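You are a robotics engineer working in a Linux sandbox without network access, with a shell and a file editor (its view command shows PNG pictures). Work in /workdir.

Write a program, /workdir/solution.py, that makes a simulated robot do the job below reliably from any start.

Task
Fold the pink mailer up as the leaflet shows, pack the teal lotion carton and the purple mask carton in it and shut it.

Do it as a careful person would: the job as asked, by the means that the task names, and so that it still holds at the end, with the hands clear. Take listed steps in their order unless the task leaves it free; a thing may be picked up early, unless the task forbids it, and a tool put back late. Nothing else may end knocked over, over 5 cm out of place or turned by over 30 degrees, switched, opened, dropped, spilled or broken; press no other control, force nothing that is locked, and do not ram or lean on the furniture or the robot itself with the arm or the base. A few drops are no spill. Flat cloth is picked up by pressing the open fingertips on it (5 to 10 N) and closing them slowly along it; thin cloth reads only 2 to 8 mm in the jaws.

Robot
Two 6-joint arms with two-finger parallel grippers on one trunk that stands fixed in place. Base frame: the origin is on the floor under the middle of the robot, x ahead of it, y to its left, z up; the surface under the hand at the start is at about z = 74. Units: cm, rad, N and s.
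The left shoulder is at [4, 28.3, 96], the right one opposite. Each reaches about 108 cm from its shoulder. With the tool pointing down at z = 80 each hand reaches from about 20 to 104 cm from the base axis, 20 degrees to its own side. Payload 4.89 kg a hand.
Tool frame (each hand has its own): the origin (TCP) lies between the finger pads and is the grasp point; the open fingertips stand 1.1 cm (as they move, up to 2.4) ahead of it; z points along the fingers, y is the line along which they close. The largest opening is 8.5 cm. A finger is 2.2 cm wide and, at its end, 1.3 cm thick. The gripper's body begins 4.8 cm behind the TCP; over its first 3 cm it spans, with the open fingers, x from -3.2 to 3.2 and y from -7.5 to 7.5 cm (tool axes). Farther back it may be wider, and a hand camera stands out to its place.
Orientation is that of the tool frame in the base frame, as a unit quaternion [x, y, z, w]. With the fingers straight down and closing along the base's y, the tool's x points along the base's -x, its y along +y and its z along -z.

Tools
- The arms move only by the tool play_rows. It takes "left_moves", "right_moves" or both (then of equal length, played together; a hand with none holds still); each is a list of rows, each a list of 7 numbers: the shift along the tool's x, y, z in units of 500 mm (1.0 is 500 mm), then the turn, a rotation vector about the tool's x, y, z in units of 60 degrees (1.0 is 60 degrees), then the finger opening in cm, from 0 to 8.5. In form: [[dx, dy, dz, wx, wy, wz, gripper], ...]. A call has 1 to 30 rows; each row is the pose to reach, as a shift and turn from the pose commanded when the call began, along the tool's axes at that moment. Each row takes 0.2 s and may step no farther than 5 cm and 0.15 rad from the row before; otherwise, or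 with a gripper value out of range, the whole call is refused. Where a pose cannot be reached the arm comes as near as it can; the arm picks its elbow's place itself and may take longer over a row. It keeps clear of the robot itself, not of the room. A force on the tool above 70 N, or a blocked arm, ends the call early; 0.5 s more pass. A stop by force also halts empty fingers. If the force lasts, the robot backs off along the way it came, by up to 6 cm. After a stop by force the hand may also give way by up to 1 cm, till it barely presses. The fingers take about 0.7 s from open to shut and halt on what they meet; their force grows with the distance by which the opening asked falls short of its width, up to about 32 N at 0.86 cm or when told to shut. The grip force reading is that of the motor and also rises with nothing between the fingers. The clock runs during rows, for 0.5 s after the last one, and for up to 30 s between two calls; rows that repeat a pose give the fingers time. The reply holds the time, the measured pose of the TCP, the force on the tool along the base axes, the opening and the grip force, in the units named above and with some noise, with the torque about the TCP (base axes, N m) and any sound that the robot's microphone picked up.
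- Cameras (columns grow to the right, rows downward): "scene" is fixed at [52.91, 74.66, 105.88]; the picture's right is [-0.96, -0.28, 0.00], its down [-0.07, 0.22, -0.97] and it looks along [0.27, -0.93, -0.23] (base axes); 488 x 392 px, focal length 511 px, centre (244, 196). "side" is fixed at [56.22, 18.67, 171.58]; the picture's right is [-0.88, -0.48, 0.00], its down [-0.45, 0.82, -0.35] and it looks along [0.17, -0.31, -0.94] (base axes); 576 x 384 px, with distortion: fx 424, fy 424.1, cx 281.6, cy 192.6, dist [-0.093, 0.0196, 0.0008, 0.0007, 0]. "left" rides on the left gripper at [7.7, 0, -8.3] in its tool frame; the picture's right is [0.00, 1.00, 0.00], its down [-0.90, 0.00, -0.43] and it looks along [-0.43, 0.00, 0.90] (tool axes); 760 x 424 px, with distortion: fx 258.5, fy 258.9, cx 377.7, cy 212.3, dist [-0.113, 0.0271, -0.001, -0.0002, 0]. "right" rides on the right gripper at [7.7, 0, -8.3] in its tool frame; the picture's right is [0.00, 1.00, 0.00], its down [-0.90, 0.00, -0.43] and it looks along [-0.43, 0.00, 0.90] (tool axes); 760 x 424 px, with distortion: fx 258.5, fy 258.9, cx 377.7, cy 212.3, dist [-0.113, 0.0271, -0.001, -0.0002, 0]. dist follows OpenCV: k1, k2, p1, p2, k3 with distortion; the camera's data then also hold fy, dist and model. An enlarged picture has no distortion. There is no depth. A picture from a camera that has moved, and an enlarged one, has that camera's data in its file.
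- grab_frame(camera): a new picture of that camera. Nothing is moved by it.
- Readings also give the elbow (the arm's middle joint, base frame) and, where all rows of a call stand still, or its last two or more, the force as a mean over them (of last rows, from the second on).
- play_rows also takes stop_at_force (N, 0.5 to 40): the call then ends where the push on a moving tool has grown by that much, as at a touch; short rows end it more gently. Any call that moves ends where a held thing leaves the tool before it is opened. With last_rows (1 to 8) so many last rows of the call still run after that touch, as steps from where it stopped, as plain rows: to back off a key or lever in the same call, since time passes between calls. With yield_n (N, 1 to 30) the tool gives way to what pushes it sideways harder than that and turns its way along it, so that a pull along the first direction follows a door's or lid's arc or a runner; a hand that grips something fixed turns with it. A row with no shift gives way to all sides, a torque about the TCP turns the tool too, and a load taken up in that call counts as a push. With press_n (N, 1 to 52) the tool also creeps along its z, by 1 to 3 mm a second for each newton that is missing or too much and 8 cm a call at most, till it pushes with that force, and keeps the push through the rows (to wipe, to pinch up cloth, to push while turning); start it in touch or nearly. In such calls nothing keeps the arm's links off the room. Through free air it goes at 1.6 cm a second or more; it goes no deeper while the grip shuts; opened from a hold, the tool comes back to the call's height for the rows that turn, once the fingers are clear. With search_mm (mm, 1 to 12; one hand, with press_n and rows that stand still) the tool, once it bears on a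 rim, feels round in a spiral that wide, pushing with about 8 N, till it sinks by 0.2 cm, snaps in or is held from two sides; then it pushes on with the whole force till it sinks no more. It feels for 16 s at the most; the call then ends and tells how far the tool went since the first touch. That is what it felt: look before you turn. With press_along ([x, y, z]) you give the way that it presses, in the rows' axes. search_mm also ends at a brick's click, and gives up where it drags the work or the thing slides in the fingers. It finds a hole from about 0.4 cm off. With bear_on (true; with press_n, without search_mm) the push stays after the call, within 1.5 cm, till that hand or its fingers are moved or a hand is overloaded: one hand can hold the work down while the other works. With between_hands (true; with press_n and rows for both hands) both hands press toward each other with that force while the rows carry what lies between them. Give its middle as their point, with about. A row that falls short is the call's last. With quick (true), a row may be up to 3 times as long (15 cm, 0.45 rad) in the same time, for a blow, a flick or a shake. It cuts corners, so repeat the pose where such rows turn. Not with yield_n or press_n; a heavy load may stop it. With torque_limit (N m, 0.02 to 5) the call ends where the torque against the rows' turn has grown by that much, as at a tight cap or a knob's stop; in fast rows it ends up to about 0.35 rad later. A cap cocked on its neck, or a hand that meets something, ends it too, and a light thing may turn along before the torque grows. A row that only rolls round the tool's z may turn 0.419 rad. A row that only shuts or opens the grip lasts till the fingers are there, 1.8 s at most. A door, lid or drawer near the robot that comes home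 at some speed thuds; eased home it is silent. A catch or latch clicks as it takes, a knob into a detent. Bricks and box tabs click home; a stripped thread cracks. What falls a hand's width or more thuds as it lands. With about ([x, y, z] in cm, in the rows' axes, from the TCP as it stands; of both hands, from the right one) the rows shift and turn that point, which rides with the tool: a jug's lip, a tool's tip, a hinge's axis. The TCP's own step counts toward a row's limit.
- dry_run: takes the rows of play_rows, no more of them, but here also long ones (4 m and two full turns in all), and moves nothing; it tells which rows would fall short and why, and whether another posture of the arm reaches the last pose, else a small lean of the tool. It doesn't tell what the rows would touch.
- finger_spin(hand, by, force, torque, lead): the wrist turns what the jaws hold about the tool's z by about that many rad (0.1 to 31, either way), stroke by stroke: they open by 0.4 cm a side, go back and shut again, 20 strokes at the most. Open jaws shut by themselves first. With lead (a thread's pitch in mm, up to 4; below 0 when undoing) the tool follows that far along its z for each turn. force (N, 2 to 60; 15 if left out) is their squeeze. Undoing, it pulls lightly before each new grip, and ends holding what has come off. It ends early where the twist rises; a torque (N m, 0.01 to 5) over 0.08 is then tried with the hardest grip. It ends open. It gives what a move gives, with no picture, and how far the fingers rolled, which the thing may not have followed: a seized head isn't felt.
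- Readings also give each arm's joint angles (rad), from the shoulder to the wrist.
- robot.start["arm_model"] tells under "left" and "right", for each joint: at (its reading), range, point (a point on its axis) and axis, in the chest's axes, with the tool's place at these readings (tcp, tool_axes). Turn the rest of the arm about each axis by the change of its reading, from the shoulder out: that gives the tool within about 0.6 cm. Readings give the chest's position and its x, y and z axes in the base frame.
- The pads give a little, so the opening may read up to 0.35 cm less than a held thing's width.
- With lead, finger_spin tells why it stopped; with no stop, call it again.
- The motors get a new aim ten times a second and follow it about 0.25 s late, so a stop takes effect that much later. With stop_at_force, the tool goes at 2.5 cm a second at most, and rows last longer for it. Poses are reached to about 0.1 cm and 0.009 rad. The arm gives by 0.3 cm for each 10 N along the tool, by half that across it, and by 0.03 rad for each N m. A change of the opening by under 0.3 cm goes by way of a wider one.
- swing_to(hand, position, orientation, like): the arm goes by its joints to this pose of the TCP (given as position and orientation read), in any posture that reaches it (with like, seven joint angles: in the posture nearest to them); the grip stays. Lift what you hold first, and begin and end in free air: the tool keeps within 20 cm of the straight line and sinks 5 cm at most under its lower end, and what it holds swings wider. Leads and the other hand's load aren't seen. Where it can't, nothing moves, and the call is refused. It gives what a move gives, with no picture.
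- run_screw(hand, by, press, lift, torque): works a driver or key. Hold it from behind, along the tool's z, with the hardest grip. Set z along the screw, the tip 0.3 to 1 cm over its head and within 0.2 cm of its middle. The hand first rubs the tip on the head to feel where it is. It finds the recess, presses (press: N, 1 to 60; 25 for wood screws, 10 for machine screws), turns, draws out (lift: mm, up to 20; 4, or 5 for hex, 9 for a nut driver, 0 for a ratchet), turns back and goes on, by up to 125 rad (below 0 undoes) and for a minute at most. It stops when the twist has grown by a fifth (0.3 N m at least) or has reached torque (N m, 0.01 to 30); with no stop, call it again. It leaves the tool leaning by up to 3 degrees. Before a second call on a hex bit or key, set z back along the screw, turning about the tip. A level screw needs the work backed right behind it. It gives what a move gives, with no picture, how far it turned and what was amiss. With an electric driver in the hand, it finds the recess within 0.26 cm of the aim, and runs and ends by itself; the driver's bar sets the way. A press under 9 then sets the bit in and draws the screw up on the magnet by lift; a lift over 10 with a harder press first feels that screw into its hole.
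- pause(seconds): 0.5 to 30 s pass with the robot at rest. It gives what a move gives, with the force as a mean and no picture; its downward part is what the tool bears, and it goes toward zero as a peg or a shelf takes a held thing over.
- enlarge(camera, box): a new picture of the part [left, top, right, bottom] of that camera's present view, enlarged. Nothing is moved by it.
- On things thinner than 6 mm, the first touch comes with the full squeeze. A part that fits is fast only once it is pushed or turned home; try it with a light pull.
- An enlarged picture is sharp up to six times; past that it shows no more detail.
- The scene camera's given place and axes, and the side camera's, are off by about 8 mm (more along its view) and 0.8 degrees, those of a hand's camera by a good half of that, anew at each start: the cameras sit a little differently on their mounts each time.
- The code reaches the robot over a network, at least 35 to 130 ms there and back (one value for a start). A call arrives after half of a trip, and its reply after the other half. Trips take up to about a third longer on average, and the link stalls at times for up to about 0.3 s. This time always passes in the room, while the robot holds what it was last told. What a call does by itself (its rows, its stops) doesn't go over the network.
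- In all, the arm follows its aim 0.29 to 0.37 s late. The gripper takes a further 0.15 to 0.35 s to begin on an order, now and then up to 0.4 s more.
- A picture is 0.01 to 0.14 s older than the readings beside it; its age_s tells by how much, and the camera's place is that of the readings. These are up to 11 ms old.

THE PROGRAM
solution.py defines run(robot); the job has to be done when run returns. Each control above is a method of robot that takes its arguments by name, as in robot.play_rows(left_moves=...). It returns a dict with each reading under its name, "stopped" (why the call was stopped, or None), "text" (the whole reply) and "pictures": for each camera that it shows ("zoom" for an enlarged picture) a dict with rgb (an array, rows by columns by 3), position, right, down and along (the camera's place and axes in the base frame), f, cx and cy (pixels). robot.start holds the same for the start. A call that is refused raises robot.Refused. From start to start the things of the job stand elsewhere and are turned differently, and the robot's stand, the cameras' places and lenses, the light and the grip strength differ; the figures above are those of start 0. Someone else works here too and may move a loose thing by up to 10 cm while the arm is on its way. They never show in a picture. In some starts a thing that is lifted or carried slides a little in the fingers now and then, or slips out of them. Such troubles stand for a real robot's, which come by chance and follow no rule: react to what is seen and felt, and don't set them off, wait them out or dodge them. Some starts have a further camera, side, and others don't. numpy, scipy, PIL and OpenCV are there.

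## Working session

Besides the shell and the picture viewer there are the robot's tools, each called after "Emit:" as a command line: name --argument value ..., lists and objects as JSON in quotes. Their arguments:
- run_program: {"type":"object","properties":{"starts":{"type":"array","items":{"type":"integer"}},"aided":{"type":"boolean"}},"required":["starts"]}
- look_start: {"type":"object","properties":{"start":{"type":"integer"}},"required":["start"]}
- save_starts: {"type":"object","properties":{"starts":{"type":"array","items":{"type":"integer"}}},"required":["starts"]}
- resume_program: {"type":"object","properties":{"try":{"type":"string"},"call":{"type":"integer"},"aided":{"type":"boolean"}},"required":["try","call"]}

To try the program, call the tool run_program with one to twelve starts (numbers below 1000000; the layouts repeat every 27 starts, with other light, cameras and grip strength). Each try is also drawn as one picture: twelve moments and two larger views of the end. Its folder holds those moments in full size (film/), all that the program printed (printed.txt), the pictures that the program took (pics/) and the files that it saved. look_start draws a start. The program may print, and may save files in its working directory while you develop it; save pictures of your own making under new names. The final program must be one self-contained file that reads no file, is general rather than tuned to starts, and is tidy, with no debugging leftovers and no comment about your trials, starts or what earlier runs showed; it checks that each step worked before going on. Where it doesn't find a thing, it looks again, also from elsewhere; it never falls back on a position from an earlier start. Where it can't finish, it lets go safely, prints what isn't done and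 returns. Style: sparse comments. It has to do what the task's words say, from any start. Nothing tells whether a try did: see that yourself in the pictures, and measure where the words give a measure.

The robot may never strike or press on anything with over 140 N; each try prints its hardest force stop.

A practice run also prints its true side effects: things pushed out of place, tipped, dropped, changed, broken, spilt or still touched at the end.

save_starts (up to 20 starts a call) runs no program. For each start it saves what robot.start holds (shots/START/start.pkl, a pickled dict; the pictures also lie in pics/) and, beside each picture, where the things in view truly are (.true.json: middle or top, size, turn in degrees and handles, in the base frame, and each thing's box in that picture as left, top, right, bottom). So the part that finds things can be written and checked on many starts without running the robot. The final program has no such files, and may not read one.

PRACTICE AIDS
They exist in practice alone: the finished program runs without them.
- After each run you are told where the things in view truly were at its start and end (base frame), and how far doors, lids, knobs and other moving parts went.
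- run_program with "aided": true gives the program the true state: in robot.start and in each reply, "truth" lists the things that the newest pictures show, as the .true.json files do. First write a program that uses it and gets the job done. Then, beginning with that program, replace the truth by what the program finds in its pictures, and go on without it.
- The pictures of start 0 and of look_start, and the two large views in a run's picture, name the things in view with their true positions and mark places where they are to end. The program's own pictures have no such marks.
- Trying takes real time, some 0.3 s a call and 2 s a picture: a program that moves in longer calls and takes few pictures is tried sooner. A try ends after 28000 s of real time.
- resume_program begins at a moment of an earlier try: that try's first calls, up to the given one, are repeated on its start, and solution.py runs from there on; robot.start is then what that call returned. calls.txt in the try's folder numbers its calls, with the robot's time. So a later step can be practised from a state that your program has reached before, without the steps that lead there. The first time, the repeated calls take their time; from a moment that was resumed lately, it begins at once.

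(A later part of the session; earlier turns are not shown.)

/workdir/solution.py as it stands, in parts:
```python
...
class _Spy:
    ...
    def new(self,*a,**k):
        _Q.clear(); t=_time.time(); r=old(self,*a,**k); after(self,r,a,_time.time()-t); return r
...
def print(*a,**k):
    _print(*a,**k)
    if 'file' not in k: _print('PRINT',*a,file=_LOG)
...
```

```bash
cd /workdir && cp dev/job_v75.py dev/job.py && cp dev/final_075.py solution.py && md5sum solution.py && wc solution.py && grep -n "#" solution.py | head -60
```

```text
348638b11afeee6d6c83b232b2f22aea  solution.py
 1728 10180 84923 solution.py
641:    # Looking
749:    # Common moves
784:    # Cartons
927:    # Freeing the blank from the leaflet's stand
1261:    # Moving the mailer
1377:    # Holding
1416:    # Folding
```

Emit:
run_program --starts '[279,280,281,282]'

```text
start 279: the program ran to its end; ended at 867 s after 386 calls; force stops 0; side effects: none; picture: runs/077_start279/film.png
truly, at the start (base frame, cm): pink mailer middle [70.0, 9.9, 74.1], turned -53.0 degrees; teal lotion carton middle [65.0, 31.5, 74.9], turned -19.0 degrees; pink mailer inside top [70.3, 10.2, 74.3], turned -53.0 degrees; purple mask carton middle [69.7, -20.4, 74.9], turned -178.0 degrees; pink mailer left inner wall middle [58.7, 24.7, 74.1], turned to -0.0 degrees (shut 90.0, open 0.0); pink mailer left wall top middle [60.7, 22.1, 74.1], turned to -0.0 degrees (shut 90.0, open 0.0); pink mailer left outer wall middle [62.7, 19.4, 74.1], turned to -0.0 degrees (shut 90.0, open 0.0); pink mailer left back ear middle [69.8, 23.4, 74.1], turned to 0.0 degrees (shut 90.0, open 0.0); teal colour bowl middle [65.3, -38.0, 76.6], turned 20.0 degrees; pink mailer right front ear middle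 [70.1, -3.5, 74.1], turned to -0.0 degrees (shut 90.0, open 0.0); pink mailer left front ear middle [57.0, 13.6, 74.1], turned to -0.0 degrees (shut 90.0, open 0.0); pink mailer left lid wing middle [76.8, 27.7, 74.1], turned to 0.0 degrees (shut 90.0, open 0.0); pink mailer right inner wall middle [81.3, -4.8, 74.1], turned to -0.0 degrees (shut 90.0, open 0.0); pink mailer right wall top middle [79.3, -2.2, 74.1], turned to -0.0 degrees (shut 90.0, open 0.0); pink colour bowl middle [82.3, -39.0, 76.6], turned -20.0 degrees; pink mailer right outer wall middle [77.2, 0.5, 74.1], turned to -0.0 degrees (shut 90.0, open 0.0)
truly, at the end (base frame, cm): pink mailer middle [62.4, 6.8, 74.1], turned -92.0 degrees; teal lotion carton middle [62.9, 6.9, 75.2], turned -2.0 degrees; pink mailer inside top [62.8, 6.7, 74.3], turned -92.0 degrees; purple mask carton middle [62.4, 6.5, 77.0], turned -90.0 degrees; pink mailer right wall top middle [62.1, -1.8, 80.2], turned to 94.1 degrees (shut 90.0, open 0.0); pink mailer left wall top middle [62.7, 15.3, 80.2], turned to 94.2 degrees (shut 90.0, open 0.0); pink mailer left front ear middle [59.8, 15.4, 77.1], turned to 89.4 degrees (shut 90.0, open 0.0); pink mailer right front ear middle [59.2, -1.6, 77.1], turned to 89.4 degrees (shut 90.0, open 0.0); pink mailer right outer wall middle [62.1, -2.1, 77.2], turned to 89.6 degrees (shut 90.0, open 0.0); pink mailer left outer wall middle [62.7, 15.6, 77.2], turned to 89.6 degrees (shut 90.0, open 0.0); pink mailer right inner wall middle [62.2, -1.4, 77.2], turned to 85.2 degrees (shut 90.0, open 0.0); pink mailer left inner wall middle [62.7, 14.9, 77.2], turned to 85.1 degrees (shut 90.0, open 0.0); pink mailer left lid wing middle [62.9, 14.1, 77.8], turned to 97.8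 degrees (shut 90.0, open 0.0); pink mailer right lid wing middle [62.3, -0.7, 77.8], turned to 97.2 degrees (shut 90.0, open 0.0); pink mailer right back ear middle [65.0, -1.8, 77.0], turned to 89.5 degrees (shut 90.0, open 0.0); pink mailer left back ear middle [65.6, 15.2, 77.0], turned to 89.5 degrees (shut 90.0, open 0.0)
truly, parts that move: pink mailer left inner wall turns from 90 (shut) to 0 (open) degrees: -0 at the start, -0 to 101.1 on the way, 85.1 at the end; pink mailer left wall top turns from 90 (shut) to 0 (open) degrees: -0 at the start, -0.2 to 96.7 on the way, 94.2 at the end; pink mailer left outer wall turns from 90 (shut) to 0 (open) degrees: -0 at the start, -0.2 to 90.5 on the way, 89.6 at the end; pink mailer left back ear turns from 90 (shut) to 0 (open) degrees: 0 at the start, -22.4 to 151.6 on the way, 89.5 at the end; pink mailer right front ear turns from 90 (shut) to 0 (open) degrees: -0 at the start, -27.3 to 156.7 on the way, 89.4 at the end; pink mailer left front ear turns from 90 (shut) to 0 (open) degrees: -0 at the start, -27.3 to 157.7 on the way, 89.4 at the end; pink mailer left lid wing turns from 90 (shut) to 0 (open) degrees: 0 at the start, 0 to 168.9 on the way, 97.8 at the end; pink mailer right inner wall turns from 90 (shut) to 0 (open) degrees: -0 at the start, -0 to 106 on the way, 85.2 at the end
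The mailer is folded, packed and shut.

start 280: the program ran to its end; ended at 829 s after 376 calls; force stops 0; side effects: none; picture: runs/077_start280/film.png
truly, at the start (base frame, cm): pink mailer middle [79.3, -3.9, 74.1], turned -122.0 degrees; teal lotion carton middle [74.7, 21.2, 74.9], turned 100.0 degrees; pink mailer inside top [79.6, -4.1, 74.3], turned -122.0 degrees; purple mask carton middle [89.3, -35.1, 74.9], turned -132.0 degrees; pink mailer front wall middle [72.3, 0.5, 74.1], turned to 0.0 degrees (shut 90.0, open 0.0); pink mailer left front ear middle [78.1, 9.5, 74.1], turned to -0.0 degrees (shut 90.0, open 0.0); teal colour bowl middle [70.3, -53.0, 76.6], turned 20.0 degrees; pink mailer right front ear middle [66.8, -8.7, 74.1], turned to -0.0 degrees (shut 90.0, open 0.0)
truly, at the end (base frame, cm): pink mailer middle [67.1, -0.2, 74.1], turned -87.0 degrees; teal lotion carton middle [67.5, 0.1, 75.2], turned -177.0 degrees; pink mailer inside top [67.5, -0.2, 74.3], turned -87.0 degrees; purple mask carton middle [66.8, -0.2, 77.0], turned -88.0 degrees; pink mailer left wall top middle [66.6, 8.3, 80.2], turned to 94.3 degrees (shut 90.0, open 0.0); pink mailer right wall top middle [67.6, -8.7, 80.2], turned to 94.0 degrees (shut 90.0, open 0.0); pink mailer right front ear middle [64.7, -8.9, 77.1], turned to 89.4 degrees (shut 90.0, open 0.0); pink mailer left front ear middle [63.7, 8.1, 77.1], turned to 89.4 degrees (shut 90.0, open 0.0); pink mailer left outer wall middle [66.6, 8.6, 77.2], turned to 89.6 degrees (shut 90.0, open 0.0); pink mailer right outer wall middle [67.6, -9.1, 77.2], turned to 89.6 degrees (shut 90.0, open 0.0); pink mailer left inner wall middle [66.6, 7.9, 77.2], turned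 to 85.0 degrees (shut 90.0, open 0.0); pink mailer right inner wall middle [67.6, -8.4, 77.2], turned to 85.3 degrees (shut 90.0, open 0.0); pink mailer left lid wing middle [66.8, 7.2, 77.8], turned to 96.3 degrees (shut 90.0, open 0.0); pink mailer right lid wing middle [67.7, -7.6, 77.8], turned to 96.9 degrees (shut 90.0, open 0.0); pink mailer left back ear middle [69.4, 8.4, 77.0], turned to 89.5 degrees (shut 90.0, open 0.0); pink mailer right back ear middle [70.4, -8.6, 77.0], turned to 89.5 degrees (shut 90.0, open 0.0)
truly, parts that move: pink mailer front wall turns from 90 (shut) to 0 (open) degrees: 0 at the start, -0.2 to 148.4 on the way, 89.3 at the end; pink mailer left front ear turns from 90 (shut) to 0 (open) degrees: -0 at the start, -27.8 to 160 on the way, 89.4 at the end; pink mailer right front ear turns from 90 (shut) to 0 (open) degrees: -0 at the start, -27.8 to 160.7 on the way, 89.4 at the end; pink mailer right inner wall turns from 90 (shut) to 0 (open) degrees: -0 at the start, -0 to 110.1 on the way, 85.3 at the end; pink mailer right wall top turns from 90 (shut) to 0 (open) degrees: -0 at the start, -0.2 to 98 on the way, 94 at the end; pink mailer right outer wall turns from 90 (shut) to 0 (open) degrees: -0 at the start, -0.5 to 90.5 on the way, 89.6 at the end; pink mailer right back ear turns from 90 (shut) to 0 (open) degrees: 0 at the start, -25.7 to 151.8 on the way, 89.5 at the end; pink mailer right lid wing turns from 90 (shut) to 0 (open) degrees: 0 at the start, 0 to 168.2 on the way, 96.9 at the end
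The mailer is folded, packed and shut.

start 281: the program ran to its end; ended at 759 s after 326 calls; force stops 0; side effects: none; picture: runs/077_start281/film.png
truly, at the start (base frame, cm): pink mailer middle [71.7, 9.3, 74.1], turned 155.0 degrees; teal lotion carton middle [83.5, 25.0, 74.9], turned 135.0 degrees; pink mailer inside top [71.6, 8.9, 74.3], turned 155.0 degrees; purple mask carton middle [80.7, -28.1, 74.9], turned -23.0 degrees; pink mailer tuck flap middle [61.7, -12.5, 74.1], turned to -0.0 degrees (shut 90.0, open 0.0); pink mailer left lid wing middle [74.0, -9.7, 74.1], turned to 0.0 degrees (shut 90.0, open 0.0); pink mailer lid middle [64.9, -5.5, 74.1], turned to -0.0 degrees (shut 90.0, open 0.0); pink mailer left back ear middle [78.1, -2.6, 74.1], turned to 0.0 degrees (shut 90.0, open 0.0); pink mailer back wall middle [68.3, 1.8, 74.1], turned to -0.0 degrees (shut 90.0, open 0.0); pink mailer right lid wing middle [55.9, -1.3, 74.1], turned to 0.0 degrees (shut 90.0, open 0.0); pink mailer right front ear middle [65.4, 21.1, 74.1], turned to -0.0 degrees (shut 90.0, open 0.0); clamp bar middle [73.0, 44.8, 75.4], turned 0.0 degrees; clamp bar middle [73.0, 49.0, 75.4], turned 0.0 degrees; pink mailer right inner wall middle [54.9, 17.0, 74.1], turned to -0.0 degrees (shut 90.0, open 0.0); bar rest middle [73.0, 49.0, 74.5], turned 0.0 degrees; pink mailer right wall top middle [57.9, 15.7, 74.1], turned to -0.0 degrees (shut 90.0, open 0.0)
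truly, at the end (base frame, cm): pink mailer middle [61.3, 0.2, 74.1], turned -95.0 degrees; teal lotion carton middle [61.7, 0.3, 75.2], turned 175.0 degrees; pink mailer inside top [61.7, 0.2, 74.3], turned -95.0 degrees; purple mask carton middle [60.7, 0.1, 77.0], turned 86.0 degrees; pink mailer right wall top middle [60.6, -8.3, 80.2], turned to 94.4 degrees (shut 90.0, open 0.0); pink mailer left wall top middle [62.0, 8.7, 80.2], turned to 93.4 degrees (shut 90.0, open 0.0); pink mailer left front ear middle [59.1, 8.9, 77.1], turned to 89.4 degrees (shut 90.0, open 0.0); pink mailer right front ear middle [57.7, -8.0, 77.1], turned to 89.5 degrees (shut 90.0, open 0.0); pink mailer right outer wall middle [60.6, -8.6, 77.2], turned to 89.6 degrees (shut 90.0, open 0.0); pink mailer left outer wall middle [62.1, 9.0, 77.2], turned to 89.6 degrees (shut 90.0, open 0.0); pink mailer left inner wall middle [62.0, 8.3, 77.2], turned to 85.9 degrees (shut 90.0, open 0.0); pink mailer right inner wall middle [60.6, -7.9, 77.2], turned to 84.9 degrees (shut 90.0, open 0.0); pink mailer left lid wing middle [62.1, 7.6, 77.8], turned to 97.2 degrees (shut 90.0, open 0.0); pink mailer right lid wing middle [60.9, -7.1, 77.8], turned to 98.4 degrees (shut 90.0, open 0.0); pink mailer right back ear middle [63.4, -8.5, 77.0], turned to 89.5 degrees (shut 90.0, open 0.0); pink mailer left back ear middle [64.9, 8.5, 77.0], turned to 89.5 degrees (shut 90.0, open 0.0)
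truly, parts that move: pink mailer tuck flap turns from 90 (shut) to 0 (open) degrees: -0 at the start, -1.2 to 109.3 on the way, 87.6 at the end; pink mailer left lid wing turns from 90 (shut) to 0 (open) degrees: 0 at the start, 0 to 168.5 on the way, 97.2 at the end; pink mailer lid turns from 90 (shut) to 0 (open) degrees: -0 at the start, -5.2 to 92 on the way, 92 at the end; pink mailer left back ear turns from 90 (shut) to 0 (open) degrees: 0 at the start, -24.9 to 150.8 on the way, 89.5 at the end; pink mailer back wall turns from 90 (shut) to 0 (open) degrees: -0 at the start, -0 to 146.8 on the way, 90.7 at the end; pink mailer right lid wing turns from 90 (shut) to 0 (open) degrees: 0 at the start, 0 to 169.9 on the way, 98.4 at the end; pink mailer right front ear turns from 90 (shut) to 0 (open) degrees: -0 at the start, -27.8 to 161.9 on the way, 89.5 at the end; pink mailer right inner wall turns from 90 (shut) to 0 (open) degrees: -0 at the start, -0 to 109.6 on the way, 84.9 at the end
The mailer is folded, packed and shut.

start 282: the program ran to its end; ended at 753 s after 340 calls; force stops 0; side effects: none; picture: runs/077_start282/film.png
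truly, at the start (base frame, cm): pink mailer middle [87.4, -3.6, 74.1], turned 123.0 degrees; teal lotion carton middle [89.0, 19.2, 74.9], turned -26.0 degrees; pink mailer inside top [87.1, -3.8, 74.3], turned 123.0 degrees; purple mask carton middle [87.5, -32.3, 74.9], turned -113.0 degrees; pink mailer right inner wall middle [77.3, 12.0, 74.1], turned to -0.0 degrees (shut 90.0, open 0.0); teal colour bowl middle [80.3, -58.0, 76.6], turned 20.0 degrees; pink mailer right wall top middle [79.1, 9.2, 74.1], turned to -0.0 degrees (shut 90.0, open 0.0); pink mailer right back ear middle [74.8, 1.0, 74.1], turned to 0.0 degrees (shut 90.0, open 0.0); pink mailer right outer wall middle [81.0, 6.4, 74.1], turned to -0.0 degrees (shut 90.0, open 0.0); pink mailer right lid wing middle [68.4, -4.1, 74.1], turned to 0.0 degrees (shut 90.0, open 0.0); pink mailer left lid wing middle [79.2, -20.8, 74.1], turned to 0.0 degrees (shut 90.0, open 0.0); pink mailer tuck flap middle [67.4, -16.6, 74.1], turned to -0.0 degrees (shut 90.0, open 0.0); pink mailer right front ear middle [88.3, 9.8, 74.1], turned to -0.0 degrees (shut 90.0, open 0.0); pink mailer lid middle [73.8, -12.4, 74.1], turned to -0.0 degrees (shut 90.0, open 0.0); pink colour bowl middle [97.3, -59.0, 76.6], turned -20.0 degrees; pink mailer left back ear middle [86.5, -17.0, 74.1], turned to 0.0 degrees (shut 90.0, open 0.0)
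truly, at the end (base frame, cm): pink mailer middle [78.1, -2.2, 74.1], turned -87.0 degrees; teal lotion carton middle [78.5, -2.2, 75.2], turned 3.0 degrees; pink mailer inside top [78.5, -2.1, 74.3], turned -87.0 degrees; purple mask carton middle [77.8, -2.5, 77.0], turned -87.0 degrees; pink mailer left wall top middle [77.6, 6.4, 80.2], turned to 93.8 degrees (shut 90.0, open 0.0); pink mailer right wall top middle [78.5, -10.7, 80.2], turned to 93.7 degrees (shut 90.0, open 0.0); pink mailer right front ear middle [75.6, -10.8, 77.1], turned to 89.4 degrees (shut 90.0, open 0.0); pink mailer left front ear middle [74.7, 6.2, 77.1], turned to 89.7 degrees (shut 90.0, open 0.0); pink mailer left outer wall middle [77.6, 6.7, 77.2], turned to 89.6 degrees (shut 90.0, open 0.0); pink mailer right outer wall middle [78.5, -11.0, 77.2], turned to 89.6 degrees (shut 90.0, open 0.0); pink mailer left inner wall middle [77.6, 6.0, 77.2], turned to 85.5 degrees (shut 90.0, open 0.0); pink mailer right inner wall middle [78.5, -10.3, 77.2], turned to 85.7 degrees (shut 90.0, open 0.0); pink mailer left lid wing middle [77.8, 5.3, 77.8], turned to 97.7 degrees (shut 90.0, open 0.0); pink mailer right lid wing middle [78.6, -9.6, 77.8], turned to 97.2 degrees (shut 90.0, open 0.0); pink mailer left back ear middle [80.4, 6.5, 77.0], turned to 89.5 degrees (shut 90.0, open 0.0); pink mailer right back ear middle [81.4, -10.5, 77.0], turned to 89.5 degrees (shut 90.0, open 0.0)
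truly, parts that move: pink mailer right inner wall turns from 90 (shut) to 0 (open) degrees: -0 at the start, -0 to 109.9 on the way, 85.7 at the end; pink mailer right wall top turns from 90 (shut) to 0 (open) degrees: -0 at the start, -0.2 to 98 on the way, 93.7 at the end; pink mailer right back ear turns from 90 (shut) to 0 (open) degrees: 0 at the start, -27.1 to 149.9 on the way, 89.5 at the end; pink mailer right outer wall turns from 90 (shut) to 0 (open) degrees: -0 at the start, -0.1 to 90.4 on the way, 89.6 at the end; pink mailer right lid wing turns from 90 (shut) to 0 (open) degrees: 0 at the start, 0 to 168.6 on the way, 97.2 at the end; pink mailer left lid wing turns from 90 (shut) to 0 (open) degrees: 0 at the start, 0 to 169.1 on the way, 97.7 at the end; pink mailer tuck flap turns from 90 (shut) to 0 (open) degrees: -0 at the start, -0.8 to 115.8 on the way, 87.8 at the end; pink mailer right front ear turns from 90 (shut) to 0 (open) degrees: -0 at the start, -24.2 to 157.4 on the way, 89.4 at the end
The mailer is folded, packed and shut.
```

```bash
cd /workdir && md5sum solution.py && for s in 279 280 281 282; do echo "== $s"; tail -n 6 runs/077_start$s/printed.txt | cut -c1-200; grep -ciE "left the tool|thud" runs/077_start$s/calls.txt; done; for s in $(seq 267 278); do echo "== $s: $(tail -n 2 runs/075_start$s/printed.txt | tr '\n' '|' | cut -c1-220)"; done
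python3 - <<'E'
from PIL import Image
ims=[Image.open(f'/workdir/runs/077_start{s}/film.png').convert('RGB') for s in (279,280,281,282)]
print([i.size for i in ims])
W,H=ims[0].size
crops=[i.crop((0,int(i.size[1]*0.55),i.size[0],i.size[1])) for i in ims]
w=max(c.size[0] for c in crops); h=max(c.size[1] for c in crops)
o=Image.new('RGB',(2*w,2*h))
for k,c in enumerate(crops): o.paste(c,((k%2)*w,(k//2)*h))
o.thumbnail((1800,1800)); o.save('/workdir/dev/ends_077.png')
E
```

```text
348638b11afeee6d6c83b232b2f22aea  solution.py
== 279
The mailer is folded, packed and shut.
0
== 280
The mailer is folded, packed and shut.
0
== 281
The mailer is folded, packed and shut.
0
== 282
The mailer is folded, packed and shut.
0
== 267: The mailer is folded, packed and shut.|
== 268: pack the teal lotion carton: a move was stopped: stopped in row 1 (left hand): the held thing left the tool; the commanded pose is now the measured one|The mailer is folded, packed and shut.|
== 269: The mailer is folded, packed and shut.|
== 270: Stopped: the blank is stuck fast in the leaflet's stand. Not done: fold the back wall up, fold the front wall up, fold the right ears in, fold the left ears in, lock the left side wall, lock the right side wall, pack the
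== 271: The mailer is folded, packed and shut.|
== 272: The mailer is folded, packed and shut.|
== 273: The mailer is folded, packed and shut.|
== 274: Stopped: the blank is stuck fast in the leaflet's stand. Not done: fold the back wall up, fold the front wall up, fold the right ears in, fold the left ears in, lock the left side wall, lock the right side wall, pack the
== 275: The mailer is folded, packed and shut.|
== 276: The mailer is folded, packed and shut.|
== 277: The mailer is folded, packed and shut.|
== 278: The mailer is folded, packed and shut.|
[(1280, 1000), (1280, 1000), (1280, 1000), (1280, 1000)]
```

View /workdir/dev/ends_077.png

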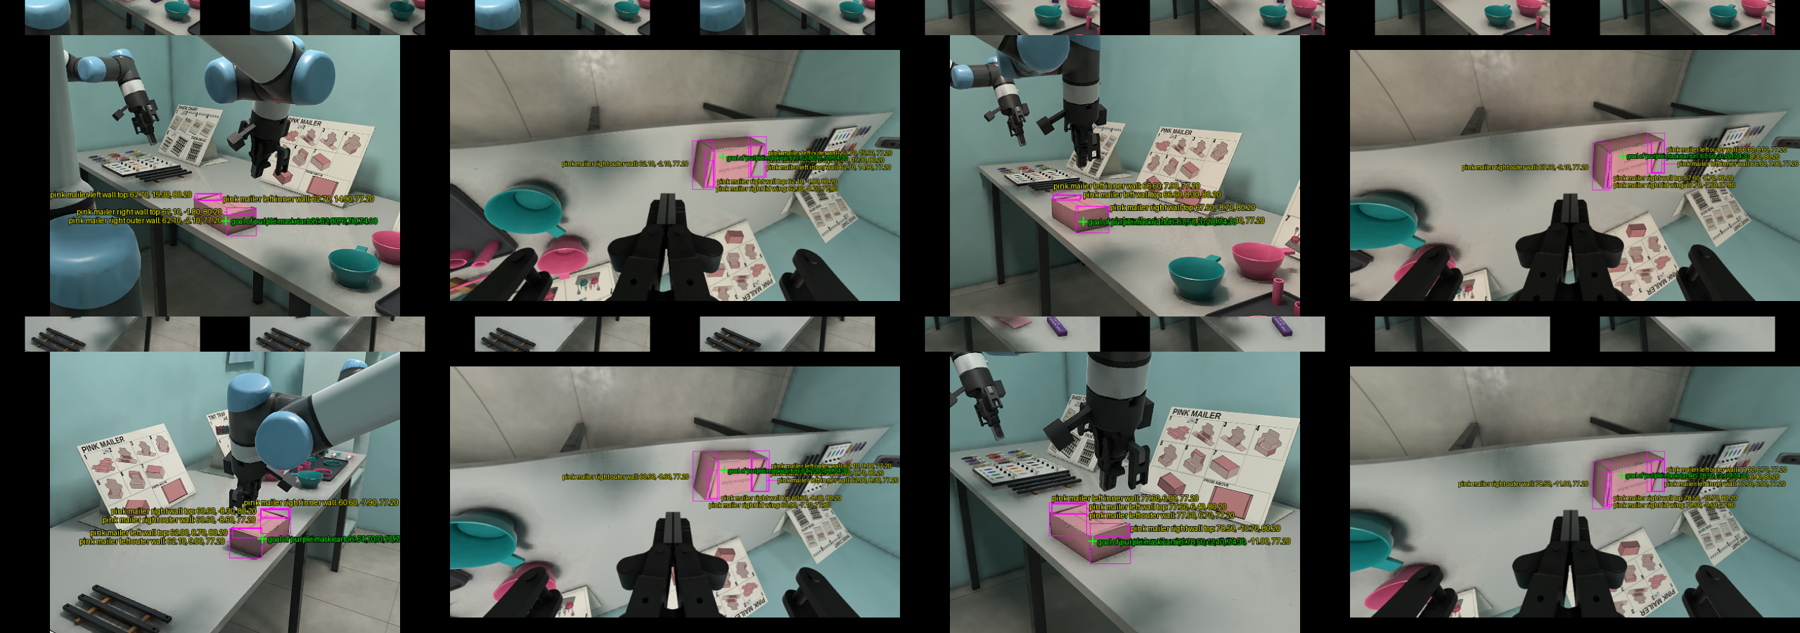

